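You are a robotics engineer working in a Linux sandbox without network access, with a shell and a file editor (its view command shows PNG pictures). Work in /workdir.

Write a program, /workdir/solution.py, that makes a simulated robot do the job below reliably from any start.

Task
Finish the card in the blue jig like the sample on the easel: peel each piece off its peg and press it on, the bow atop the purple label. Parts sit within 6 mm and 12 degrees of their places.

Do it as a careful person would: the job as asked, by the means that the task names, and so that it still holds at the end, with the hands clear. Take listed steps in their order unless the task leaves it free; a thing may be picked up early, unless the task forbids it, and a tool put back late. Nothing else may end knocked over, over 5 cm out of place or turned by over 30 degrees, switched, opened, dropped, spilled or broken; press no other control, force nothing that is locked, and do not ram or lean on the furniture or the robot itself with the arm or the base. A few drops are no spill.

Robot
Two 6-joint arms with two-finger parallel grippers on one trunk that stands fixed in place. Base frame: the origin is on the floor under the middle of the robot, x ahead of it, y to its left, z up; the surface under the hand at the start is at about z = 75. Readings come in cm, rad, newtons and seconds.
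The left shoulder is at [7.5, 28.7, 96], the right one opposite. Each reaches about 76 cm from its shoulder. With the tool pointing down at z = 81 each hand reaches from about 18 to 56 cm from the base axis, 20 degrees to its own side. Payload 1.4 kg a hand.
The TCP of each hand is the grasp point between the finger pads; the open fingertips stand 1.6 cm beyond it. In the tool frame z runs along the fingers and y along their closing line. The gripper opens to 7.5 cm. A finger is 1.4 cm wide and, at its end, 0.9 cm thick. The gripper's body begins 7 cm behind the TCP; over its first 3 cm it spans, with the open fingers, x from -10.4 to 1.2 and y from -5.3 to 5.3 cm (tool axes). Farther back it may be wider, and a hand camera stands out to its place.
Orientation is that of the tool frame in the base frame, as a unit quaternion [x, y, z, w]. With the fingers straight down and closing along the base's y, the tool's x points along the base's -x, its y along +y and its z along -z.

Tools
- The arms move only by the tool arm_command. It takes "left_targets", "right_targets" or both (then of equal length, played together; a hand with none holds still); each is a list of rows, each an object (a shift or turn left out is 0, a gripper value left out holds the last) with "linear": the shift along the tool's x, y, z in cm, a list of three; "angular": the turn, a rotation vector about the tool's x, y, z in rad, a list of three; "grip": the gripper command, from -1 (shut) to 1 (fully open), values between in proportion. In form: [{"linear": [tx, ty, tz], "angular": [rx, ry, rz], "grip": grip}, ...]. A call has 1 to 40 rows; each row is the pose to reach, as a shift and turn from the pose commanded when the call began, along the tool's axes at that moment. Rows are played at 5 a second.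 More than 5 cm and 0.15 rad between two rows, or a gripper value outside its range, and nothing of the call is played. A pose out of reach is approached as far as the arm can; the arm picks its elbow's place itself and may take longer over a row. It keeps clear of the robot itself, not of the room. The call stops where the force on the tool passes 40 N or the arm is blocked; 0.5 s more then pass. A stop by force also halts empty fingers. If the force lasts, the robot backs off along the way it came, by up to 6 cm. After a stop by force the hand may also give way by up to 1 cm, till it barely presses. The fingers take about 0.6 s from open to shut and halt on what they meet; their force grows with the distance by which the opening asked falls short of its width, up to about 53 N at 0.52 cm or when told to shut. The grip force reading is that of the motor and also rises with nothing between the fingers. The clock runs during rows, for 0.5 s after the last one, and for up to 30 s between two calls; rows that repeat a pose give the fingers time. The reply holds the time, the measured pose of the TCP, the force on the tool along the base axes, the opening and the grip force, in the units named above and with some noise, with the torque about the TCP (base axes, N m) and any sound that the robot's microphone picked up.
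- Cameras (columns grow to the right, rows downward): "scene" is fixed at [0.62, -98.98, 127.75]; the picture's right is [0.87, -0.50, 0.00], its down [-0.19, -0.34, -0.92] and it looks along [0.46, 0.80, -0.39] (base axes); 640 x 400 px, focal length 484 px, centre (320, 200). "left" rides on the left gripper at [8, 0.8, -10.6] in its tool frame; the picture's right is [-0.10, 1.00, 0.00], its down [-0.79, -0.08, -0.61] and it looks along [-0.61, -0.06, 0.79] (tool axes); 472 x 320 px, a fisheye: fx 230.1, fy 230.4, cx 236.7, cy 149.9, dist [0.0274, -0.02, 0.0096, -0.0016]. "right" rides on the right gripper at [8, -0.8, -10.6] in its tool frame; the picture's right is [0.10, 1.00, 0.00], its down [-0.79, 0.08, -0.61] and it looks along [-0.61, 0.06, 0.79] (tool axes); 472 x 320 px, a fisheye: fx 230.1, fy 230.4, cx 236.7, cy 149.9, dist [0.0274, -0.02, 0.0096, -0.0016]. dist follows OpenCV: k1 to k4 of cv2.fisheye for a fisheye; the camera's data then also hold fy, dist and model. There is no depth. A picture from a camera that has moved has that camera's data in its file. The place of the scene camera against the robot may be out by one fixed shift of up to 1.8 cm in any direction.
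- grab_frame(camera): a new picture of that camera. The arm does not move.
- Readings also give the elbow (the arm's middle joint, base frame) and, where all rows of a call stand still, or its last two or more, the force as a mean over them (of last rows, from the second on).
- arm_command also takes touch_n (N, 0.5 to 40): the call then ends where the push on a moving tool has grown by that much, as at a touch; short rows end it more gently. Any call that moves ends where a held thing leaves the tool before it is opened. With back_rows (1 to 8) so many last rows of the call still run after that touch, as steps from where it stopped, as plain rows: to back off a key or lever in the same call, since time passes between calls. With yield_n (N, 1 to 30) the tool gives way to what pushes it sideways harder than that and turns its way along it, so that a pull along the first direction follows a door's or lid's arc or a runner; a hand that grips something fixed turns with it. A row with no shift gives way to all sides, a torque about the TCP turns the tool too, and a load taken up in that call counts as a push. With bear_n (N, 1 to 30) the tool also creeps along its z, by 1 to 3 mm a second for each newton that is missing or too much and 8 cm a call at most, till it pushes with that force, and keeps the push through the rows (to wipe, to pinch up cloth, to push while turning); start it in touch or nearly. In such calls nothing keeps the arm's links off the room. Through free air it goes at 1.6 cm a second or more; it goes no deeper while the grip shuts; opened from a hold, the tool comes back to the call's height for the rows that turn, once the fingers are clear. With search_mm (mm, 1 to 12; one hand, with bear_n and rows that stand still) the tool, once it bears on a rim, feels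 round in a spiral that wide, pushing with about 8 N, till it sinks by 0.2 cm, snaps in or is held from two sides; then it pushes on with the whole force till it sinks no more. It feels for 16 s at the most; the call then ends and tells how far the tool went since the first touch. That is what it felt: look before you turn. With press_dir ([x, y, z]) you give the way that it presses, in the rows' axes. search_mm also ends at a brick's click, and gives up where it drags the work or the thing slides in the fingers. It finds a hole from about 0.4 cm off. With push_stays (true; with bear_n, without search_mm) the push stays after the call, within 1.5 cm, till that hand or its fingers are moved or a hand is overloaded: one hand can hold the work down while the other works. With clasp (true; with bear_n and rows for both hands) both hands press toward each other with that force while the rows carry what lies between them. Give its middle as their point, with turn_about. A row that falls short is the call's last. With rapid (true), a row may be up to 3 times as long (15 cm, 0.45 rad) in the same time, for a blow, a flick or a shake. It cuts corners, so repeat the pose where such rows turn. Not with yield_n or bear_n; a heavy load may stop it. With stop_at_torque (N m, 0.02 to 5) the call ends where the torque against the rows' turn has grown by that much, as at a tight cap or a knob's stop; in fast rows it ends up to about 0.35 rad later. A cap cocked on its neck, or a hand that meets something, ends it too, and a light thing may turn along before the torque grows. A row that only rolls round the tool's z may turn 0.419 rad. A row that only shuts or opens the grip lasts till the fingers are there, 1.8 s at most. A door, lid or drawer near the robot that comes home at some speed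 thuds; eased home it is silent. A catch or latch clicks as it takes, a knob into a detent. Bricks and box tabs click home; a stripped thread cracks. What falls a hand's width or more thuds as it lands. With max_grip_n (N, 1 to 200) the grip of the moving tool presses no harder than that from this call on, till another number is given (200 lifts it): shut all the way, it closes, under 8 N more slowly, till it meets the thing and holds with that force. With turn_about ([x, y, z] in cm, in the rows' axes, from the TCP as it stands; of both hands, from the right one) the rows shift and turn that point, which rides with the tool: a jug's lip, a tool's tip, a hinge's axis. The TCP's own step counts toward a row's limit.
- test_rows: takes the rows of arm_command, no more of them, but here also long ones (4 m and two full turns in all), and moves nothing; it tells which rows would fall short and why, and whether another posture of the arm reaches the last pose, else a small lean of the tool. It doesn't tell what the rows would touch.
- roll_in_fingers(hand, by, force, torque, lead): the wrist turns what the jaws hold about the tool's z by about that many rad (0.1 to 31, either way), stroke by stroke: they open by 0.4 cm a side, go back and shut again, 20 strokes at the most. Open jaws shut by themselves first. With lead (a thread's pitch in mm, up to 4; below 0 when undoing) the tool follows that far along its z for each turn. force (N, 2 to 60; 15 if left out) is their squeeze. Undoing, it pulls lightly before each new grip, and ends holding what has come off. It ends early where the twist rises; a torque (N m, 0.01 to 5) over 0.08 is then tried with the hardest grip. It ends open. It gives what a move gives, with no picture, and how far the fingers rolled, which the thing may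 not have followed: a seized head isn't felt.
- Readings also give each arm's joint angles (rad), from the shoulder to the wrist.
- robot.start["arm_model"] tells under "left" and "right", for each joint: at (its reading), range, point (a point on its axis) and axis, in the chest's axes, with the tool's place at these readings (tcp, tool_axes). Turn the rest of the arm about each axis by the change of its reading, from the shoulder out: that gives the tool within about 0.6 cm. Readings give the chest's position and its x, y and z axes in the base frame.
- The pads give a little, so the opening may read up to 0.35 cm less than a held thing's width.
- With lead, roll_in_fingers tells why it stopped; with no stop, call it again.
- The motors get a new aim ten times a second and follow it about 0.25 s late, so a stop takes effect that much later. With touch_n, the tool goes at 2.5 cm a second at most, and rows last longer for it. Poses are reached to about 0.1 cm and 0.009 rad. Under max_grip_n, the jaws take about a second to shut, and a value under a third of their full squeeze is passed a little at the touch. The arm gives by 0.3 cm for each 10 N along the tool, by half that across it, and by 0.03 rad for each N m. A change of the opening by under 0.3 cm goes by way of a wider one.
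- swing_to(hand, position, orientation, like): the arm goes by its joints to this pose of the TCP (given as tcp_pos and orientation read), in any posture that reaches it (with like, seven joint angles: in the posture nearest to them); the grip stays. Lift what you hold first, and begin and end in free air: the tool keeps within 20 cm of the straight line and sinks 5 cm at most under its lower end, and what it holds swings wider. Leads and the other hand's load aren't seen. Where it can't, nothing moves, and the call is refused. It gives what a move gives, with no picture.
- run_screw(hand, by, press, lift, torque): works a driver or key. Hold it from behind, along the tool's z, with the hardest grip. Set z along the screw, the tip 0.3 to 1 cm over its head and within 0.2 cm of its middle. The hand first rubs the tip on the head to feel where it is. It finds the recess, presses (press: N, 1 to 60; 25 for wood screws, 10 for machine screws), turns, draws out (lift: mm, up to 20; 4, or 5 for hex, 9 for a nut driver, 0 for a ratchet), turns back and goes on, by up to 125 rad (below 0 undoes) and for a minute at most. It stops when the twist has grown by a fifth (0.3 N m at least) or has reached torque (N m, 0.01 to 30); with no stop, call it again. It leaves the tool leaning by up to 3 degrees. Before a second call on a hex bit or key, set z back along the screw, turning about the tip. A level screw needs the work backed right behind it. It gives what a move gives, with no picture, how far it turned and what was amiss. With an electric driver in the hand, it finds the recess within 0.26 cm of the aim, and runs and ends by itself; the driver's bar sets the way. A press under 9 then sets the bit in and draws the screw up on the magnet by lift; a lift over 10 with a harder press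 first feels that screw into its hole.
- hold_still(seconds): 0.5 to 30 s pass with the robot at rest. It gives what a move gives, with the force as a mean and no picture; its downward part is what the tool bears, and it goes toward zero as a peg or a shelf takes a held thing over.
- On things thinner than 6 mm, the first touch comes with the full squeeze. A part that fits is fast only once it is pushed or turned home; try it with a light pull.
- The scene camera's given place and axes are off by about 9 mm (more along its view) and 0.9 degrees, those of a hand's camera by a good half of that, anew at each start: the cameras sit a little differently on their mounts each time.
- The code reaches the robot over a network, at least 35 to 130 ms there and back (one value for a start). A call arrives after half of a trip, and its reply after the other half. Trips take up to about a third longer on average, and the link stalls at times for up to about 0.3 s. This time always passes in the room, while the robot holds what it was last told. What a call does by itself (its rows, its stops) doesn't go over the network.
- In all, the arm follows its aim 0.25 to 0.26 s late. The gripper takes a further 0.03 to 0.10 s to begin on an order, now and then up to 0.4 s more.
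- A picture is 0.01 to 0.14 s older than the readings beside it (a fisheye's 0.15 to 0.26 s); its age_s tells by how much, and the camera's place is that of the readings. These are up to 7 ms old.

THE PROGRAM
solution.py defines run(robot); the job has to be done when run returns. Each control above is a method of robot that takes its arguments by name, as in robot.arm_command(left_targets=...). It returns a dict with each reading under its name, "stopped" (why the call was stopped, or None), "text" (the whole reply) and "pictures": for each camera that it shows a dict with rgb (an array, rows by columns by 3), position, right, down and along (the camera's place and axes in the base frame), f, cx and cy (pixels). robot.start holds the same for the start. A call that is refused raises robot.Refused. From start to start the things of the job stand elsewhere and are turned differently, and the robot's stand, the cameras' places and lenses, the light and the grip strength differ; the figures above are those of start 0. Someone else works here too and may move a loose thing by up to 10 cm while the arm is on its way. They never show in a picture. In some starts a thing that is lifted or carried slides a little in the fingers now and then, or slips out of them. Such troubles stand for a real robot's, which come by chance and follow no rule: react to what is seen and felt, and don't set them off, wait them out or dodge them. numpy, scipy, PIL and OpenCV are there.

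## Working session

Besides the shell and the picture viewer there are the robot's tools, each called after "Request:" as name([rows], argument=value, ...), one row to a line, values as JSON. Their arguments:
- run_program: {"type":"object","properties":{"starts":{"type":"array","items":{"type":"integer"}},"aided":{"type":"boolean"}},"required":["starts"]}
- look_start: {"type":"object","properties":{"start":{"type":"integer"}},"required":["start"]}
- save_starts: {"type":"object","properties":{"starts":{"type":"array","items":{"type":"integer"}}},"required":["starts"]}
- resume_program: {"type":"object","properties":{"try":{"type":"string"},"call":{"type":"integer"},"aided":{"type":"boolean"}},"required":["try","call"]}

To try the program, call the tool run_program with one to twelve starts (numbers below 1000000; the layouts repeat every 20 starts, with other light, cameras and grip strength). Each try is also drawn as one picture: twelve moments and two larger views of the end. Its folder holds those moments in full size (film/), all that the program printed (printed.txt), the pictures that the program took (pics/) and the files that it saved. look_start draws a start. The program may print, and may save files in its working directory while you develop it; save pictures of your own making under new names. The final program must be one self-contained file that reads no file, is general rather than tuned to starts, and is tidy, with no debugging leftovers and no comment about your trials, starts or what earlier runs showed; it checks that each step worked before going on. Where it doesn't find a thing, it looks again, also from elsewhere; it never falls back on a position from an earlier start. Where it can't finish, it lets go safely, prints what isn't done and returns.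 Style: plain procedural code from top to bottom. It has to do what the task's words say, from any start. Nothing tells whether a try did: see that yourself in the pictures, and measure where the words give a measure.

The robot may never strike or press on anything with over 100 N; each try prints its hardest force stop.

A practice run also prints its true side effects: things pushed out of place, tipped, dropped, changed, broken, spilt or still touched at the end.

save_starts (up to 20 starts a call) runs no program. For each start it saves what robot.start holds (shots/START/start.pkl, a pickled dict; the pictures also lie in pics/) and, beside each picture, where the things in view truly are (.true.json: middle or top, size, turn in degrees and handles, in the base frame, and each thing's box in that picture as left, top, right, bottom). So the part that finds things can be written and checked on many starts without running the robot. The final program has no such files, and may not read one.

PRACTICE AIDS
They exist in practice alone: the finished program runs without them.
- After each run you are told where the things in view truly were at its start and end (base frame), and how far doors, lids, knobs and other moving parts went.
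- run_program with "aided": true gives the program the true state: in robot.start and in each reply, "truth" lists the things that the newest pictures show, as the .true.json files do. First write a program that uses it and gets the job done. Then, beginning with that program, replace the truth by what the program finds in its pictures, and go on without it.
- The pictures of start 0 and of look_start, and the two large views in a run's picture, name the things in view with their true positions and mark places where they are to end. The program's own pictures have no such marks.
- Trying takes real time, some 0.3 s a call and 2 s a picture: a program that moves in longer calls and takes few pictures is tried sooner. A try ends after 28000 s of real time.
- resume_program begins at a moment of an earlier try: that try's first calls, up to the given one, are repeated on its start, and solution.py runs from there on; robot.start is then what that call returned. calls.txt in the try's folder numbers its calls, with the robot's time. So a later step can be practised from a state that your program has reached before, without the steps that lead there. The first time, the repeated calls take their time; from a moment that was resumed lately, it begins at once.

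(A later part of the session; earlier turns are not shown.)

```bash
cd /workdir; for s in 17 37 57 77; do echo == $s; awk '/^MEASURE bow/{f=1} f' runs/040_start$s/log.txt | grep -vE '^   (fit)' | cut -c1-330 | head -26; done
```

```text
== 17
MEASURE bow try 0 True (16.79 -10.37 0.28 y-141 t0) true(16.8 -10.4 0.4 y-139 t0) miss 21.63 141 #42
push 11.748510654426907 read [16.28 -6.82 75.26]
    #43 l n24 [-1.46  5.04 -0.75] -> (17.51 2.43 3.61 y90 t14) F [ 1 -2 -1] gap 7.48 0.2  ["left hand out of reach, approached as far as the arm can: row 23 (row 23: the arm would meet the robot's body; short by 0.5 cm and 0.0 rad)"]
    #44 l n4 [-0.64  0.2  -0.04] -> (17.58 2.32 3.61 y90 t14) F [ 2 -2  0] gap 7.48 0.1  ["left hand out of reach, approached as far as the arm can: row 2 (row 2: the arm would meet the robot's body; short by 0.5 cm and 0.0 rad)"]
    #45 l n4 [-0.54  0.13 -0.01] -> (17.58 2.32 3.61 y90 t14) F [ 1  0 -1] gap 7.48 0.0  ["left hand out of reach, approached as far as the arm can: row 2 (row 2: the arm would meet the robot's body; short by 0.6 cm and 0.0 rad)"]
  TRAVEL FAILED left (17.70 1.80 3.50 y90 t14)
    #46 l n2 [] max_g=200 -> (17.59 2.37 3.66 y90 t14) F [ 0  1 -1] gap 3.21 0.0  
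   look #48 l agree 457/221 (17.12 2.49 3.47 y90 t15) rest [ 0.25 -0.59 -0.11  0.07  0.15 -0.23]
    #49 l n5 [-0.98  0.59  1.47] -> (17.12 2.49 3.47 y90 t15) F [ 1  1 -1] gap 3.21 0.0  ["left hand out of reach, approached as far as the arm can: row 1 (row 1: the arm would meet the robot's body; short by 0.5 cm and 0.0 rad)"]
   look #51 l agree 456/219 (17.13 2.49 3.48 y90 t15) rest [ 0.16 -0.47 -0.12  0.05  0.1  -0.21]
    #52 l n6 [-1.16  0.58  2.15] -> (17.20 2.51 3.53 y90 t15) F [-1  0 -1] gap 3.21 0.0  ["left hand out of reach, approached as far as the arm can: row 1 (row 1: the arm would meet the robot's body; short by 0.5 cm and 0.0 rad)"]
left hand would fall short: row 1, 2, 3, 4, 5, 6, 7, 8, 9, 10, 11, 12, 13, 14 (row 1: the arm would meet the robot's body; short by 12.0 cm and 0.017 rad; no clear posture reaches the last pose from here)
    #53 l n39 [-7.55  0.47  0.2 ] -> (17.20 2.51 3.53 y90 t15) F [0 0 0] gap 3.21 0.0  ["left hand out of reach, approached as far as the arm can: row 2 (row 2: the arm would meet the robot's body; short by 0.4 cm and 0.0 rad)"]
  touch 3.23
    #54 l n39 [-7.55  0.47  0.2 ] -> (17.20 2.51 3.53 y90 t15) F [ 0  0 -1] gap 3.21 0.2  ["left hand out of reach, approached as far as the arm can: row 2 (row 2: the arm would meet the robot's body; short by 0.4 cm and 0.0 rad)"]
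  touch 3.23
read [28.65 -6.91 78.72]
    #55 l n2 [] max_g=7.5 -> (17.22 2.48 3.53 y90 t15) F [0 0 0] gap 0.0 32.7  
    #56 l n7 [ 0.52 -0.   -2.13] -> (17.16 2.45 5.59 y90 t15) F [ 0  0 -2] gap 0.0 32.6  
   look #58 l agree 519/244 (17.12 2.42 5.50 y90 t15) rest [ 0.24 -0.36 -0.09  0.01  0.1  -0.26]
RESULT 0.0 true(16.8 -10.4 0.4 y-139 t0)
    #59 l n33 [  5.22 -36.31 -12.83] -> (-18.70 4.95 19.41 y-123 t3) F [-2  0 -2] gap 0.0 32.9  
    #60 l n9 [ 4.24  7.13 -2.91] -> (-26.92 5.41 22.62 y-90 t0) F [-3  0 -1] gap 0.0 32.7  
END calls 60 t 137.9 real 142
== 37
MEASURE bow try 0 True (16.76 -10.35 0.28 y-142 t0) true(16.8 -10.4 0.4 y-139 t0) miss 21.59 142 #44
    #45 r n23 [-26.63  -5.51 -26.23] -> (49.19 5.42 22.36 y-90 t1) F [-3  2 -2] gap 7.5 0.1  
push 11.56426812132063 read [16.46 -6.99 75.11]
    #46 l n35 [  1.4  -36.64  16.25] -> (9.88 2.98 6.90 y122 t11) F [0 2 0] gap 7.49 0.1  
    #47 l n9 [-5.79  5.79  2.6 ] -> (17.37 2.15 3.93 y90 t14) F [0 3 1] gap 7.49 0.1  ["left hand out of reach, approached as far as the arm can: row 8 (row 8: the arm would meet the robot's body; short by 1.0 cm and 0.0 rad)"]
    #48 l n4 [-0.62  0.38  0.29] -> (17.39 2.12 3.92 y90 t14) F [-1  3  1] gap 7.49 0.1  ["left hand out of reach, approached as far as the arm can: row 2 (row 2: the arm would meet the robot's body; short by 0.7 cm and 0.0 rad)"]
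    #49 l n4 [-0.59  0.36  0.29] -> (17.39 2.12 3.92 y90 t14) F [0 3 1] gap 7.49 0.1  ["left hand out of reach, approached as far as the arm can: row 2 (row 2: the arm would meet the robot's body; short by 0.8 cm and 0.0 rad)"]
  TRAVEL FAILED left (17.74 1.61 3.50 y90 t14)
    #50 l n2 [] max_g=200 -> (17.25 2.20 3.83 y90 t14) F [0 0 1] gap 3.24 0.0  
   look #52 l agree 418/205 (16.92 2.33 3.49 y90 t15) rest [ 0.29 -0.48 -0.13  0.08  0.09 -0.31]
    #53 l n5 [-1.03  0.82  1.48] -> (16.92 2.33 3.49 y90 t15) F [ 0 -1  0] gap 3.24 0.0  ["left hand out of reach, approached as far as the arm can: row 1 (row 1: the arm would meet the robot's body; short by 0.5 cm and 0.0 rad)"]
   look #55 l agree 422/208 (16.91 2.33 3.48 y90 t15) rest [ 0.13 -0.39 -0.13  0.06  0.05 -0.2 ]
    #56 l n6 [-1.2   0.83  2.14] -> (16.91 2.33 3.48 y90 t15) F [0 0 0] gap 3.24 0.1  ["left hand out of reach, approached as far as the arm can: row 1 (row 1: the arm would meet the robot's body; short by 0.5 cm and 0.0 rad)"]
left hand would fall short: row 1, 2, 3, 4, 5, 6, 7, 8, 9, 10, 11, 12, 13, 14 (row 1: the arm would meet the robot's body; short by 11.8 cm and 0.0 rad; no clear posture reaches the last pose from here)
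    #57 l n39 [-7.54  0.64  0.19] -> (16.91 2.33 3.48 y90 t15) F [-1  0  0] gap 3.24 0.1  ["left hand out of reach, approached as far as the arm can: row 2 (row 2: the arm would meet the robot's body; short by 0.5 cm and 0.0 rad)"]
  touch 3.18
    #58 l n39 [-7.54  0.64  0.19] -> (16.91 2.33 3.48 y90 t15) F [-1  0  1] gap 3.24 0.1  ["left hand out of reach, approached as far as the arm can: row 2 (row 2: the arm would meet the robot's body; short by 0.4 cm and 0.0 rad)"]
  touch 3.18
read [28.65 -6.59 78.6 ]
    #59 l n2 [] max_g=7.5 -> (16.95 2.34 3.49 y90 t15) F [0 1 0] gap 0.0 23.7  
    #60 l n7 [ 0.53  0.   -2.13] -> (16.98 2.44 5.61 y90 t15) F [ 0  0 -2] gap 0.0 24.2  
   look #62 l agree 475/229 (16.99 2.35 5.48 y90 t15) rest [ 0.21 -0.33 -0.19 -0.01  0.03 -0.28]
RESULT 0.0 true(16.8 -10.4 0.4 y-139 t0)
    #63 l n33 [  5.29 -36.23 -12.79] -> (-18.87 5.09 19.35 y-123 t3) F [-2  1 -1] gap 0.0 23.9  
    #64 l n9 [ 4.24  7.08 -2.91] -> (-26.96 5.51 22.52 y-90 t0) F [-2 -1 -2] gap 0.0 23.0  
END calls 64 t 151.9 real 158
== 57
== 77
MEASURE bow try 0 False None true(16.8 -10.4 0.4 y-139 t0)  #41
    #42 r n18 [  2.35 -28.89 -21.95] -> (48.96 5.65 22.24 y-90 t0) F [-4  1 -2] gap 7.48 0.0  
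END calls 42 t 104.0 real 124
```

```bash
cd /workdir; ls; ls src; wc -l src/*.py; cat build.sh
```

```text
__pycache__
all.pkl
build.sh
dev.py
easelL.npy
fing.py
lay.py
loc.py
mont.py
off.py
pics
runs
shots
shots.pkl
solution.py
src
start0
sub.py
tex.pkl
tr.py
up.py
v
vb.py
00_head.py
10_geometry.py
20_arm.py
30_camera.py
40_map.py
45_pieces.py
50_survey.py
60_find.py
70_plan.py
80_act.py
bond.py
collect.py
deep.py
dev.py
logbot.py
probe.py
tilt.py
   70 src/00_head.py
   84 src/10_geometry.py
  175 src/20_arm.py
  217 src/30_camera.py
  118 src/40_map.py
  191 src/45_pieces.py
  117 src/50_survey.py
  116 src/60_find.py
  127 src/70_plan.py
  290 src/80_act.py
   35 src/bond.py
    6 src/collect.py
   23 src/deep.py
    1 src/dev.py
   76 src/logbot.py
   21 src/probe.py
   25 src/tilt.py
 1692 total
#!/bin/bash
cd /workdir; cat src/[0-9]*.py $( [ -n "$1" ] && echo src/logbot.py src/$1.py ) > solution.py; python -m py_compile solution.py
```

```bash
cd /workdir; cat src/00_head.py src/10_geometry.py src/20_arm.py
```

```text
"""Finish the card in the blue jig: take each piece, lay it in its place and press it on.

Lengths are in cm. The card's frame has its origin on the table under the middle of the card,
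x to the card's right, y to its top and z up.
"""
from itertools import product

import cv2
import numpy as np
from numpy.linalg import inv
from scipy.ndimage import map_coordinates, maximum_filter1d
from scipy.optimize import least_squares
from scipy.spatial.transform import Rotation
from scipy.special import ndtr

UP = np.array([0.0, 0.0, 1.0])
HANDS = {"left": 1, "right": -1}
TABLE_Z = 75.0
SAG = 0.4

# The gripper, in the tool's axes from the fingertips; a finger's y counts outward from its pad.
TIP = 1.6
FULL_GAP = 7.5
JOINT_SPARE = np.array([0.1, 0.1, 0.0, 0.45, 0.03, 0.1, 0.06])
FINGER_OUTLINE = [(-3.59, 0, -4.5), (-2.09, 0, -2.1), (-0.4, 0, -0.05), (0.6, 0, 0), (0.6, 0.3, 0),
                  (0.88, 0.61, -3.06), (0.92, 1.96, -6.4)]
FINGER_PARTS = [FINGER_OUTLINE[1:6] + [(0.88, 0, -3.06)],
                FINGER_OUTLINE[:2] + FINGER_OUTLINE[5:] + [(-6.5, 0, -8), (0.9, 0, -8), (0.9, 2.3, -7.5)]]
# The steps that enclose a finger: height above the tip, back, front, thickness, and the number of points along and across.
FINGER_LEVELS = [(-0.04, -0.72, 0.72, 0.9, 3, 3), (1.12, -3.15, 0.9, 1.0, 6, 2), (2.9, -5.1, 1.0, 1.4, 8, 2),
                 (4.7, -7.2, 1.0, 2.0, 6, 2), (6.4, -9.0, 1.0, 2.4, 6, 2)]
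BODY_EDGE = (1.2, 0, -8.2)
CAMERA_AXES = {hand: [(-0.0975 * side, 0.9952, 0), (-0.787, -0.077 * side, -0.612), (-0.609, -0.0596 * side, 0.791)]
               for hand, side in HANDS.items()}

COLOURS = {name: np.array(rgb, float) for name, rgb in {
    "card": (46, 36, 38), "jig": (92, 138, 165), "mat": (190, 151, 158), "wood": (207, 172, 127),
    "white": (240, 236, 228), "tape": (110, 170, 155), "brown": (115, 88, 58), "grey": (135, 133, 128),
    "yellow": (262, 255, 145), "purple": (117, 67, 148), "orange": (250, 148, 63), "lilac": (175, 123, 200),
    "green": (165, 195, 95), "navy": (90, 82, 112), "black": (52, 50, 50), "shade": (105, 78, 83)}.items()}

# The station's plates: colour, colour around it, bounds (x0, x1, y0, y1), height of top and of foot.
PLATES = [("card", "jig", (-5.44, 5.44, -7.05, 7.05), 0.8, 0.8),
          ("jig", "mat", (-6.86, 6.86, -8.46, 8.46), 0.8, 0.0),
          ("wood", "mat", (10.6, 32.43, -7.92, 7.92), 0.6, 0.0),
          ("mat", "white", (-27.6, 34.98, -11.48, 12.97), 0.0, 0.0)]

PEGS = [(14.3, 3.98), (22.3, 3.98), (29.5, 3.98), (14.3, -4.5), (22.1, -4.5), (29.0, -4.5)]
PEG_RADIUS, PEG_TOP = 0.6, 2.55
# Room left for the tools behind the mat (bounds, height), and for the easel until its place is known.
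KEEP_OUT = [((0.1, 2.9, 17.1, 19.9), 9.5), ((16, 23, 19.7, 25), 6.5), ((16, 23, 25, 34), 8.5), ((34.5, 63, 20.5, 40), 2.0),
            ((-40, -4, 24, 50), 18.0)]
EASEL_ROOM = ((-30, -7, -11, 22), 15.3)
# The easel about the middle of its foot: half width, half depth, height, and the slope and middle of the sample.
EASEL_X, EASEL_Y, EASEL_TOP, SAMPLE_SLOPE, SAMPLE_MIDDLE = 6.8, 6.1, 15.0, 0.956, (0, -1.32, 6.28)
TABLE_EDGE = -12.0
# The slab that carries the arms (base frame), and the distance from it that the arms keep with these parts of the hand.
SLAB_FRONT, SLAB_BOTTOM, SLAB_TOP, SLAB_SPARE = 15.0, 79.8, 85.0, 1.6
SHELL = [((-9.4, 0.7, -6.1, 6.1), (5.0, 6.2, 7.4, 8.7)), ((-7.4, 0.9, -3.1, 3.1), (10, 12, 14, 16, 19, 22)),
         ((7.7, 9.4, -1.6, 1.6), (12.6, 14, 15.5))]
CELL, MAP_ORIGIN, MAP_SHAPE = 0.1, np.array([-45.0, -60.0]), (1100, 1200)

# Where the left hand stops to look for the station (x, y, yaw; base frame); the right one mirrors it.
FIRST_LOOKS = [[(37, 12, -0.5), (35, 26, -0.6)], [(42, 10, -1.0), (33, 30, 0.3)], [(30, 14, 0.0), (42, 32, -1.2)]]
SURVEY = [(20, 9), (33, -6), (4, -4), (33, 9), (20, -6), (8, 8), (42, 0), (25, 18), (10, 17), (-4, 10), (42, 14)]
LEANS = np.radians([-30, -20, -10, 0, 10, 20, 30])
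GRIP_N, PRESS_N = 7.5, 13
# Tries for each piece, and the cost above which a grasp waits until the pieces round it are out of the way.
TRIES, AWKWARD = 12, 16


# ---------------------------------------------------------------- geometry

def pose(R, p):
    R, p = np.asarray(R, float), np.asarray(p, float)
    T = np.zeros(np.broadcast_shapes(R.shape[:-2], p.shape[:-1]) + (4, 4))
    T[..., :3, :3], T[..., :3, 3], T[..., 3, 3] = R, p, 1
    return T


def turn(v):
    """Rotation matrices of rotation vectors."""
    v = np.array(v, float)
    return Rotation.from_rotvec(v.reshape(-1, 3)).as_matrix().reshape(v.shape + (3,))


def rotation_vector(R):
    return Rotation.from_matrix(np.array(R).reshape(-1, 3, 3)).as_rotvec().reshape(R.shape[:-1])


def spin(angle):
    return turn(np.multiply.outer(angle, UP))


def flat(x, y, z, yaw=0.0):
    return pose(spin(yaw), np.stack(np.broadcast_arrays(x, y, z), -1))


def heading(T):
    return np.arctan2(T[..., 1, 0], T[..., 0, 0])


def carry(T, points):
    """Points (n by 3) taken through one pose or through a stack of poses."""
    return points @ np.swapaxes(T[..., :3, :3], -1, -2) + T[..., None, :3, 3]


def nudge(T, x):
    """T turned about its own origin by x[:3] and shifted by x[3:], in the outer axes."""
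    return pose(turn(x[..., :3]) @ T[..., :3, :3], T[..., :3, 3] + x[..., 3:])


def difference(A, B):
    """The nudge that takes B to A."""
    R = A[..., :3, :3] @ np.swapaxes(B[..., :3, :3], -1, -2)
    return np.concatenate([rotation_vector(R), A[..., :3, 3] - B[..., :3, 3]], -1)


def raised(T, height):
    return flat(0, 0, height) @ T


def pointing_down(yaw, lean=0.0):
    """Tool axes with the camera behind the fingers, as seen along yaw, and the tips leaning ahead."""
    return spin(yaw) @ np.diag([-1.0, 1, -1]) @ turn(np.multiply.outer(lean, [0, -1.0, 0]))


def box(x0, x1, y0, y1):
    return np.array([[x0, y0], [x1, y0], [x1, y1], [x0, y1]], float)


def oval(x, y, rx, ry):
    a = np.linspace(0, 2 * np.pi, 48, endpoint=False)
    return np.c_[x + rx * np.cos(a), y + ry * np.sin(a)]


def along_rim(corners, step):
    """Points round a polygon, at most a step apart."""
    return np.concatenate([np.linspace(a, b, int(np.linalg.norm(b - a) / step) + 1, endpoint=False)
                           for a, b in zip(corners, np.roll(corners, -1, 0))])


def lattice(xs, ys, z=0.0):
    return np.stack(np.broadcast_arrays(*np.meshgrid(xs, ys), z), -1).astype(float)


def combinations(*values):
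    return [column.ravel() for column in np.meshgrid(*values)]


def soft(error, scale):
    """Residuals whose squares let outliers count for little."""
    return np.sign(error) * np.sqrt(np.log1p((error / scale) ** 2))


# ---------------------------------------------------------------- the arms
# Poses are those of the fingertips in the card's frame unless a name says otherwise.

def read_tips(w, hand, q):
    """Where the motors put the fingertips (base frame), and the Jacobian there."""
    model = w["start"]["arm_model"][hand]
    T, joints = pose(np.array(w["start"]["chest axes"]).T, w["start"]["chest position"]), []
    for i, (axis, point, at) in enumerate(zip(np.array(model["axis"]), np.array(model["point"]), model["at"])):
        R = turn(np.multiply.outer(q[..., i] - at, axis))
        T = T @ pose(R, point - R @ point)
        joints.append((T[..., :3, :3] @ axis, T[..., :3, :3] @ point + T[..., :3, 3]))
    T = T @ pose(np.array(model["tool_axes"]).T, model["tcp"]) @ flat(0, 0, TIP)
    return T, np.stack([np.concatenate([a, np.cross(a, T[..., :3, 3] - p)], -1) for a, p in joints], -1)


def error_modes(T, J):
    """How likely offsets of the joints, of the tool and of the station shift the fingertips."""
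    H = np.zeros(J.shape[:-1] + (16,))
    H[..., :7] = 0.035 * J
    H[..., :3, 7:10], H[..., 3:, 10:13] = 0.01 * T[..., :3, :3], 0.2 * T[..., :3, :3]
    H[..., 3:, 13:] = np.eye(3)
    return H


def true_tips(w, hand, q):
    """Where the fingertips really are, by what the hand's camera has shown so far."""
    fit = w["fit"][hand]
    T, J = read_tips(w, hand, q)
    nearby = np.exp(-((q - fit["q"]) ** 2).sum(-1) / 0.5)[..., None]
    return inv(w["station"]) @ nudge(T, error_modes(T, J) @ fit["offsets"] + nearby * fit["rest"]), J


def blank_fit():
    return {"A": np.eye(16), "b": np.zeros(16), "offsets": np.zeros(16), "q": 0.0, "rest": np.zeros(6), "views": 0}


def learn_tips(w, hand, q, seen):
    fit = w["fit"][hand]
    T, J = read_tips(w, hand, q)
    H, error = error_modes(T, J), difference(w["station"] @ seen, T)
    weight = np.repeat([0.006, 0.15], 3) ** -2
    fit["A"] += H.T @ (weight[:, None] * H)
    fit["b"] += H.T @ (weight * error)
    offsets = np.linalg.solve(fit["A"], fit["b"])
    fit.update(offsets=offsets, q=q, rest=error - H @ offsets, views=fit["views"] + 1)


def joints_for(w, hand, goal):
    """Joint angles for the poses, and how far they stay inside the joints' ranges (below 0: out of reach)."""
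    model = w["start"]["arm_model"][hand]
    low, high = np.array(model["range"]).T
    q = np.zeros(goal.shape[:-2] + (7,)) + model["at"]
    weight = np.repeat([20.0, 1.0], 3)
    for _ in range(14):
        T, J = true_tips(w, hand, q)
        error = (weight * difference(w["station"] @ goal, w["station"] @ T))[..., None]
        Jt = np.swapaxes(J, -1, -2) * weight
        step = np.linalg.solve(Jt @ np.swapaxes(Jt, -1, -2) + np.eye(7), Jt @ error)[..., 0]
        q = q + np.clip(step, -0.6, 0.6)
        q[..., :6] = np.clip(q[..., :6], (low + JOINT_SPARE / 2)[:6], high[:6])
        q[..., 6] = (q[..., 6] + np.pi) % (2 * np.pi) - np.pi
    room = np.minimum(q - low, high - q) - JOINT_SPARE
    return q, np.where(np.abs(error).max((-1, -2)) < 0.1, room[..., high > low].min(-1), -1.0)


def joints(w, hand):
    return np.array(w["reading"][hand + "_joint angles"])


def tips(w, hand):
    return true_tips(w, hand, joints(w, hand))[0]


def gap(w, hand):
    return w["reading"][hand + "_finger_gap"]


def bearing(w, hand):
    """The upward force on the tool."""
    return w["reading"][hand + "_contact_force"][2]


def command(w, hand, rows, **options):
    """Play the rows; gives the reason for a stop, or None."""
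    try:
        w["reading"] = reply = w["robot"].arm_command(**{hand + "_targets": rows}, **options)
    except w["robot"].Refused as refusal:
        return f"refused: {refusal}"
    if "left the tool" in (reply["stopped"] or ""):
        w["load"].pop(hand, None)
    return reply["stopped"] or ("out of reach" if "out of reach" in reply["text"] else None)


def rest(w, hand):
    """Wait until the arm stands still."""
    for _ in range(6):
        before = joints(w, hand)
        w["reading"] = w["robot"].hold_still(seconds=0.5)
        if np.abs(joints(w, hand) - before).max() < 0.005:
            return


def follow(w, hand, path, step, **options):
    """Go through the poses in rows of at most step cm."""
    q = np.concatenate([[joints(w, hand)], joints_for(w, hand, path)[0]])
    short = difference(path, true_tips(w, hand, q[1:])[0])
    if short[:, 5].max() > 0.6 or np.abs(short * [10, 10, 10, 1, 1, 1]).max() > 3:
        return "out of reach"
    read, fine = read_tips(w, hand, q)[0] @ flat(0, 0, -TIP), []
    for last, T in zip(read, read[1:]):
        move = difference(T, last)
        count = int(max(np.linalg.norm(move[3:]) / step, np.linalg.norm(move[:3]) / 0.13)) + 1
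        fine += [nudge(last, move * (i + 1) / count) for i in range(count)]
    origin = read[0]
    while fine:
        local = inv(origin) @ np.array(fine[:38])
        count = int(np.argmax(np.r_[np.abs(heading(local)) > 2.6, True]))
        rows = [{"linear": T[:3, 3].tolist(), "angular": rotation_vector(T[:3, :3]).tolist()} for T in local[:count]]
        origin, fine = fine[count - 1], fine[count:]
        stopped = command(w, hand, rows + rows[-1:], **options)
        if stopped:
            return stopped
    return None


def glide(w, hand, goal, step=1.5, **options):
    return follow(w, hand, goal[None], step, **options)


def is_at(w, hand, goal, distance, angle):
    miss = difference(goal, tips(w, hand))
    return np.linalg.norm(miss[3:] * [1, 1, 0.6]) < distance and np.linalg.norm(miss[:3]) < angle


def settle(w, hand, goal):
    """Close in on a pose nearby, against the joints' friction. True when there."""
    for _ in range(4):
        if is_at(w, hand, goal, 0.12, 0.025) or glide(w, hand, goal, 0.8):
            break
    return is_at(w, hand, goal, 0.35, 0.06)


def travel(w, hand, goal):
    """Go to a pose by a way that the wrist can turn and that passes over everything. True when there."""
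    loaded = holds(w, hand)
    for attempt in range(3):
        here, q = tips(w, hand), joints(w, hand)
        there = joints_for(w, hand, goal)[0]
        move = goal[:3, 3] - here[:3, 3]
        share = np.linspace(0, 1, int(max(np.linalg.norm(move) / 2.5, np.abs(there - q).max() / 0.1)) + 2)[:, None]
        path = true_tips(w, hand, q + share * (there - q))[0]
        straight = pose(path[:, :3, :3], here[:3, 3] + share * move)
        if attempt < 2 and joints_for(w, hand, straight)[1].min() > -0.15:
            path = straight
        path[-1] = goal
        if len(path) > 2:
            path[:, 2, 3] += maximum_filter1d(np.maximum(0, 1.2 - headroom(w, path, hand)), 3)
            path = off_slab(w, hand, path, 0.7 + attempt)
            path[:, 2, 3] += maximum_filter1d(np.maximum(0, 1.2 - headroom(w, path, hand)), 3)
        stopped = follow(w, hand, np.concatenate([path, goal[None]]), 3.0 if loaded else 4.0)
        if not stopped and is_at(w, hand, goal, 1.0, 0.08):
            return True
        if loaded and not holds(w, hand):
            break
    return False


def holds(w, hand):
    return hand in w["load"] and gap(w, hand) > 0.6


def set_gap(w, hand, width, force=200):
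    return command(w, hand, [{"grip": float(np.clip(2 * width / FULL_GAP - 1, -1, 1))}] * 2, max_grip_n=force)
```

```bash
cd /workdir; cat src/30_camera.py src/40_map.py
```

```text
# ---------------------------------------------------------------- the hand cameras

def project(view, camera, points):
    """Pixels of points, by the fisheye model."""
    X = (points - camera[:3, 3]) @ camera[:3, :3]
    radius = np.hypot(X[..., 0], X[..., 1]) + 1e-9
    angle = np.arctan2(radius, X[..., 2])
    scale = angle * np.polyval([*view["dist"][::-1], 1], angle ** 2) / radius
    return np.stack([view["cx"] + view["f"] * scale * X[..., 0], view["cy"] + view["fy"] * scale * X[..., 1]], -1)


def sample(image, pixels):
    return cv2.remap(image, pixels.astype(np.float32), None, cv2.INTER_LINEAR)


def as_view(w, hand, reply):
    picture = reply["pictures"][hand]
    return dict(picture, hand=hand, q=joints(w, hand), gap=gap(w, hand), image=picture["rgb"].astype(np.float32))


def snap(w, hand):
    return as_view(w, hand, w["robot"].grab_frame(camera=hand))


def free_pixels(view, mount):
    """1 where the picture shows the room, 0 on the gripper and outside the lens."""
    rows, columns = np.indices(view["image"].shape[:2])
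    free = (np.hypot(columns - view["cx"], rows - view["cy"]) < 240).astype(np.float32)
    for side in (-1, 1):
        for part in FINGER_PARTS:
            outline = project(view, mount, (np.array(part) + [0, view["gap"] / 2, 0]) * [1, side, 1])
            cv2.fillConvexPoly(free, cv2.convexHull(outline.round().astype(np.int32)), 0)
    free[int(project(view, mount, np.array(BODY_EDGE))[1]):] = 0
    return cv2.erode(free, np.ones((3, 3)), borderValue=0)


def table_pixels(w, view):
    """1 where the picture shows the table, 0 on the gripper, the slab, the floor, the tools and the easel."""
    rows, columns = np.indices(view["free"].shape)
    x, y = (columns - view["cx"]) / view["f"], (rows - view["cy"]) / view["fy"]
    radius = np.hypot(x, y) + 1e-9
    angle = radius / np.polyval([*view["dist"][::-1], 1], radius ** 2)
    rays = np.dstack([x * np.sin(angle) / radius, y * np.sin(angle) / radius, np.cos(angle)]) @ view["camera"][:3, :3].T
    eye = view["camera"][:3, 3]
    points = eye - rays * eye[2] / np.minimum(rays[..., 2:], -0.01)
    tall, shown = w["fixed"] * (w["fixed"] > w["ground"]), (points[..., 1] > TABLE_EDGE) & in_sight(w, eye, points)
    for z in np.arange(0.1, min(8, eye[2])):
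        shown &= height_at(tall, points + (eye - points) * z / eye[2]) < z
    return view["free"] * shown


def edge_profiles(view, camera, points, along, reach):
    """Pixel lines across the model's edges, in half-pixel steps, with their directions."""
    pixels = project(view, camera, points)
    tangent = project(view, camera, points + 0.02 * along) - pixels
    normal = tangent[:, ::-1] * [-1, 1] / np.linalg.norm(tangent, axis=1)[:, None]
    steps = np.arange(-reach - 3, reach + 3.1, 0.5)
    return pixels[:, None] + steps[:, None] * normal[:, None], normal, np.exp(-0.5 * (steps[6:-6] / reach) ** 2)


def edge_pixels(image, lines, normal, best):
    """The place of the colour step, to a fraction of a pixel, in the best window of each line."""
    window = lines[np.arange(len(lines))[:, None], best[:, None] + np.arange(13)]
    colours = sample(image, window)
    rise = colours[:, -1:] - colours[:, :1]
    share = ((colours - colours[:, :1]) * rise).sum(-1) / ((rise ** 2).sum(-1) + 1e-6)
    return window[:, 0] + 0.5 * (12.5 - np.clip(share, 0, 1).sum(1))[:, None] * normal


def fit_edges(view, prior, spread, reaches, find_edges):
    """The camera pose near the prior that lays a model on its edges, and how many of them then agree."""
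    x, agree = np.zeros(6), 0
    for reach in reaches:
        points, pixels, normal = find_edges(nudge(prior, x), reach)

        def miss(x):
            return ((project(view, nudge(prior, x), points) - pixels) * normal).sum(1)

        x = least_squares(lambda x: np.r_[soft(miss(x), reach / 5), x / np.repeat(spread, 3)], x, max_nfev=8).x
        agree = int((np.abs(miss(x)) < 0.8).sum())
    return nudge(prior, x), agree


def calibrate_mount(w, hand, views):
    """The camera's true pose on the hand, from the dark fingers' outline against the brightest background."""
    view = views[0]
    read = pose(np.array([view["right"], view["down"], view["along"]]).T, view["position"])
    prior = inv(read_tips(w, hand, view["q"])[0]) @ read
    prior[:3, :3] = turn(rotation_vector(np.array(CAMERA_AXES[hand]).T))
    image = np.max([v["image"] for v in views], 0)
    grey = image.mean(2) * 200 / np.percentile(image.mean(2), 85)
    points, along = [], []
    for side in (-1, 1):
        corners = (np.array(FINGER_OUTLINE) + [0, view["gap"] / 2, 0]) * [1, side, 1]
        for a, b in zip(corners, corners[1:]):
            count = int(np.clip(6 * np.linalg.norm(b - a), 2, 11))
            points += [a + (b - a) * (i + 0.5) / count for i in range(count)]
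            along += [side * (a - b)] * count
    points, along = np.array(points), np.array(along)

    def find_edges(camera, reach):
        lines, normal, near = edge_profiles(view, camera, points, along, reach)
        g = sample(grey, lines)
        score = (g[:, 8:-4] - g[:, 4:-8]) * (g[:, :-12] < 105) * (g[:, 12:] > g[:, :-12] + 45) * near
        good = score.max(1) > 10
        return points[good], edge_pixels(image, lines, normal, score.argmax(1))[good], normal[good]

    w["mount"][hand], agree = fit_edges(view, prior, (0.004, 0.2), (18, 12, 7, 4, 3), find_edges)
    return agree > 0.5 * len(points)


def tint(colour):
    """Two hue values and, weighted less, the brightness."""
    log = np.log(np.asarray(colour, np.float32) + 15)
    return np.stack([log[..., 0] - log[..., 1], log[..., 2] - log[..., 1], 0.3 * log.mean(-1)], -1)


def station_edges():
    """Points along the edges of plates and peg tops: x, y, top, foot, outward x and y, colours in and out."""
    edges = []
    for inner, outer, bounds, top, foot in PLATES:
        corners = box(*bounds)
        for a, b in zip(corners, np.roll(corners, -1, 0)):
            length = np.linalg.norm(b - a)
            edges += [[*(a + (b - a) * s / length), top, foot, *((b - a)[::-1] * [1, -1] / length),
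                       *COLOURS[inner], *COLOURS[outer]] for s in np.arange(0.3, length - 0.2, 0.5)]
    edges += [[*(peg + PEG_RADIUS * out), PEG_TOP, PEG_TOP, *out, *COLOURS["white"], *COLOURS["wood"]]
              for peg in PEGS for out in oval(0, 0, 1, 1)[::4]]
    return np.array(edges)


def locate_camera(w, view, prior, spread, reaches):
    """The camera's pose in the card's frame, from the station's edges."""
    tints, edges = tint(cv2.GaussianBlur(view["image"], (0, 0), 0.7)), w["edges"]
    inner, outer = (tint(np.minimum(view["gain"] * edges[:, None, i:i + 3], 255)) for i in (6, 9))
    change, outward = outer - inner, np.c_[edges[:, 4:6], np.zeros(len(edges))]

    def find_edges(camera, reach):
        points = edges[:, :3].copy()
        facing = ((camera[:3, 3] - points) * outward).sum(1) > 0
        points[facing, 2] = edges[facing, 3]
        lines, normal, near = edge_profiles(view, camera, points, np.cross(UP, outward), reach)
        t, free = sample(tints, lines), sample(view["free"], lines) > 0.99
        jump = t[:, 12:] - t[:, :-12]
        alike = (jump * change).sum(-1) > 0.75 * np.linalg.norm(jump, axis=-1) * np.linalg.norm(change, axis=-1)
        level = (t * change).sum(-1) / ((change ** 2).sum(-1) + 1e-4)
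        inside = np.exp(-((t[:, :-12] - inner) ** 2).sum(-1) / 0.18)
        score = (level[:, 8:-4] - level[:, 4:-8]) * alike * inside * free[:, 12:] * free[:, :-12] * near
        good = score.max(1) > 0.1
        return points[good], edge_pixels(view["image"], lines, normal, score.argmax(1))[good], normal[good]

    return fit_edges(view, prior, spread, reaches, find_edges)


def picture_gain(view, camera):
    """Brightness and colour cast of a picture, from the jig, the board and the mat."""
    points = lattice(np.arange(-12, 34.5, 0.4), np.arange(-11, 12.5, 0.4), 0.5)
    pixels = project(view, camera, points)
    colours, open_ = sample(view["image"], pixels), sample(view["free"], pixels) > 0.99
    ratios = [np.ones((20, 3))]
    for name, _, (x0, x1, y0, y1), _, _ in PLATES[1:]:
        within = (x0 < points[..., 0]) & (points[..., 0] < x1) & (y0 < points[..., 1]) & (points[..., 1] < y1)
        alike = np.linalg.norm((tint(colours) - tint(COLOURS[name]))[..., :2], axis=-1) < 0.15
        ratios.append(colours[open_ & within & alike] / COLOURS[name])
    ratios = np.concatenate(ratios)
    return np.median(ratios / ratios.mean(1)[:, None], 0) * np.percentile(ratios.mean(1), 60)


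def place_view(w, view):
    """Find where a picture was taken from, and learn from it how the arm's readings err."""
    hand, mount = view["hand"], w["mount"][view["hand"]]
    prior = true_tips(w, hand, view["q"])[0]
    view["free"] = free_pixels(view, mount)
    view["gain"] = picture_gain(view, prior @ mount)
    edges = w["edges"][:, :3]
    shown = (sample(view["free"], project(view, prior @ mount, edges[None]))[0] > 0.99)
    enough = max(25, 0.4 * (shown & in_sight(w, (prior @ mount)[:3, 3], edges)).sum())
    camera, view["agree"] = locate_camera(w, view, prior @ mount, (0.012, 0.2), (12, 7, 4, 3))
    if view["agree"] < enough or not w["fit"][hand]["views"]:
        guesses = [nudge(prior, np.array([a, b, 0, 0, 0, 0])) for a in (-0.06, 0, 0.06) for b in (-0.06, 0, 0.06)]
        camera, view["agree"] = max((locate_camera(w, view, g @ mount, (0.05, 1.0), (24, 16, 10, 6, 4, 3))
                                     for g in guesses), key=lambda found: found[1])
        enough = max(enough, 100)
    view["located"], view["enough"] = view["agree"] >= enough, enough
    if view["located"]:
        learn_tips(w, hand, view["q"], camera @ inv(mount))
    view["tips"] = true_tips(w, hand, view["q"])[0]
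    view["camera"] = view["tips"] @ mount
    return view


def look(w, hand):
    rest(w, hand)
    return place_view(w, snap(w, hand))


def guess_station(w, view):
    """Roughly where the jig and the board lie (base frame), by their colours, and how well they match."""
    mount, cell = w["mount"][view["hand"]], 0.5
    ground = lattice(np.arange(-30, 110, cell), np.arange(-80, 80, cell), TABLE_Z)
    pixels = project(view, read_tips(w, view["hand"], view["q"])[0] @ mount, ground)
    tints, free = tint(sample(view["image"], pixels)), sample(free_pixels(view, mount), pixels)
    masks = {p[0]: np.exp(-((tints - tint(COLOURS[p[0]])) ** 2).sum(-1) / 0.04) * free for p in PLATES}
    best = (0.0, None)
    for yaw in np.radians(np.arange(-180, 180, 6)):
        plan = np.full((145, 145), -1, np.int16)
        for index in reversed(range(len(PLATES))):
            corners = box(*PLATES[index][2]) @ spin(yaw)[:2, :2].T
            cv2.fillConvexPoly(plan, (corners / cell + 72).round().astype(np.int32), index)
        score = sum(cv2.matchTemplate(masks[p[0]], np.float32(plan == i), cv2.TM_CCORR) / np.sqrt((plan == i).sum())
                    for i, p in enumerate(PLATES))
        _, value, _, (column, row) = cv2.minMaxLoc(score)
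        if value > best[0]:
            best = (value, flat(*ground[row + 72, column + 72], yaw))
    return best


# ---------------------------------------------------------------- what is in the way

def paint(heights, outline, level):
    """Raise the height map to a level within an outline."""
    corners = ((outline[:, :2] - MAP_ORIGIN) / CELL).round().astype(np.int32)
    inside = cv2.fillPoly(np.zeros(MAP_SHAPE, np.uint8), [corners], 1) > 0
    heights[inside] = np.maximum(heights[inside], level)


def height_at(heights, points):
    cells = np.clip((points[..., :2] - MAP_ORIGIN) / CELL + 0.5, 0, np.array(MAP_SHAPE[::-1]) - 1).astype(int)
    return heights[cells[..., 1], cells[..., 0]]


def draw_maps(w):
    """Heights of what a piece can lie on (ground), and of all that the hand must keep off (fixed)."""
    w["ground"] = np.zeros(MAP_SHAPE, np.float32)
    for _, _, bounds, top, _ in PLATES:
        paint(w["ground"], box(*bounds), top)
    for x, y in PEGS:
        paint(w["ground"], oval(x, y, PEG_RADIUS, PEG_RADIUS), PEG_TOP)
    w["fixed"] = w["ground"].copy()
    for bounds, top in KEEP_OUT + [EASEL_ROOM] * (w["easel"] is None):
        paint(w["fixed"], box(*bounds), top)
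    for y in np.arange(-EASEL_Y, EASEL_Y, 0.4) if w["easel"] is not None else []:
        face = SAMPLE_MIDDLE[2] + (y - SAMPLE_MIDDLE[1]) * np.tan(SAMPLE_SLOPE)
        outline = np.c_[box(-EASEL_X, EASEL_X, y, EASEL_Y), np.zeros(4)]
        paint(w["fixed"], carry(w["easel"], outline), min(face + 2.5, EASEL_TOP))
    redraw(w)


def widened(heights, margin):
    size = 2 * round(margin / CELL) + 1
    return cv2.dilate(heights, cv2.getStructuringElement(cv2.MORPH_ELLIPSE, (size, size)))


def obstacles(w, but=None, loose=True):
    """Heights of the station and of the pieces, but for one; without loose, only of those that are pressed on."""
    heights = w["fixed"].copy()
    for piece in w["pieces"].values():
        if piece is not but and piece["pose"] is not None and (loose or piece["pressed"]):
            outline = carry(piece["pose"], piece["outline"])
            paint(heights, outline, outline[:, 2].max() + piece["thick"] - piece["face"])
    return heights


def redraw(w):
    w["wide"] = widened(obstacles(w), 0.8)


def body_points():
    """Points round the gripper's body, the wrist and the camera."""
    rims = [((-10.4, 1.2, -5.3, 5.3), (8.6, 11.6)), ((-9, 1.2, -4, 4), (15, 20)), ((1.2, 9.7, -2.2, 2.2), (10.6, 15))]
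    return np.concatenate([np.c_[rim, np.full(len(rim), -up)] for bounds, levels in rims for up in levels
                           for rim in [along_rim(box(*bounds), 1.6)]])


def finger_points(opening):
    """Points of both fingers' skins, the tips' first, for one opening or an array of openings."""
    levels = [lattice(np.linspace(back, front, count), np.linspace(0, thick, rows), -up).reshape(-1, 3)
              for up, back, front, thick, count, rows in FINGER_LEVELS]
    points = np.concatenate(levels)[:, None] + np.multiply.outer(opening, [0, 0.5, 0])[..., None, None, :]
    return (points * [[1, 1, 1], [1, -1, 1]]).reshape(np.shape(opening) + (-1, 3))


def clearance(heights, poses, points):
    """How far each point of the hand is above the height map, at each pose."""
    placed = carry(poses, points)
    return placed[..., 2] - height_at(heights, placed)


def headroom(w, poses, hand):
    """The least height of the hand, and of what it holds, above anything within a margin."""
    points = [body_points(), finger_points(gap(w, hand)), w["load"].get(hand, np.zeros((0, 3)))]
    return clearance(w["wide"], poses, np.concatenate(points)).min(-1)


def slab_push(w, hand, q, spare=0.0):
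    """How far ahead the hand must go from these joint angles to keep off the slab (below 0: it is clear)."""
    shell = [np.c_[box(*bounds), np.full(4, -up)] for bounds, levels in SHELL for up in levels]
    points = carry(read_tips(w, hand, q)[0], np.concatenate([finger_points(5.0), *shell]))
    apart = np.maximum(points[..., 2] - SLAB_TOP, SLAB_BOTTOM - points[..., 2]).clip(0)
    reach = (SLAB_SPARE + spare) ** 2 - apart ** 2
    return np.where(reach > 0, SLAB_FRONT + np.sqrt(np.abs(reach)) - points[..., 0], -9).max(-1)


def off_slab(w, hand, path, spare=0.0):
    """The poses, moved ahead as far as the slab asks."""
    push = maximum_filter1d(slab_push(w, hand, joints_for(w, hand, path)[0], spare).clip(0), 3)
    return pose(np.eye(3), push[:, None] * w["station"][0, :3]) @ path


def above(w, hand, goal, height):
    return off_slab(w, hand, raised(goal, height)[None])[0]


def effort(w, hand, poses):
    """How awkward the poses are for an arm; inf where it cannot take them."""
    q, room = joints_for(w, hand, poses)
    push, across = slab_push(w, hand, q), -HANDS[hand] * (w["station"] @ poses)[..., 1, 3]
    cost = 10 * np.maximum(0, 0.2 - room) + 1.5 * np.maximum(0, push + 1) + 0.2 * np.maximum(0, across - 8)
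    cost += 3 * np.maximum(0, 1.0 - q[..., 3]) + 15 * np.maximum(0, 0.7 - q[..., 3]) + 0.15 * np.abs(q[..., 6])
    return np.where((room < 0) | (push > 0) | (clearance(w["wide"], poses, body_points()).min(-1) < 0.4), np.inf, cost)


def in_sight(w, eyes, points, spare=0.15):
    """Whether the robot's slab leaves the lines from eyes to points free."""
    eyes, points = (p @ w["station"][:3, :3].T + w["station"][:3, 3] for p in (eyes, points))
    shares = np.clip([(eyes[..., 2] - z) / (eyes[..., 2] - points[..., 2]) for z in (SLAB_BOTTOM, SLAB_TOP)], 0, 1)
    return (eyes[..., 0] + shares * (points[..., 0] - eyes[..., 0])).min(0) > SLAB_FRONT + SLAB_SPARE + spare


def blindness(w, hand, poses):
    """A cost for poses from which the camera sees too little of the station to tell where it is."""
    X = carry(inv(poses @ w["mount"][hand]), w["edges"][::4, :3])
    shown = (np.abs(X[..., 0]) < 1.2 * X[..., 2]) & (np.abs(X[..., 1] + 0.1 * X[..., 2]) < 0.6 * X[..., 2])
    return 3 * np.maximum(0, 1 - shown.sum(-1) / 30)
```

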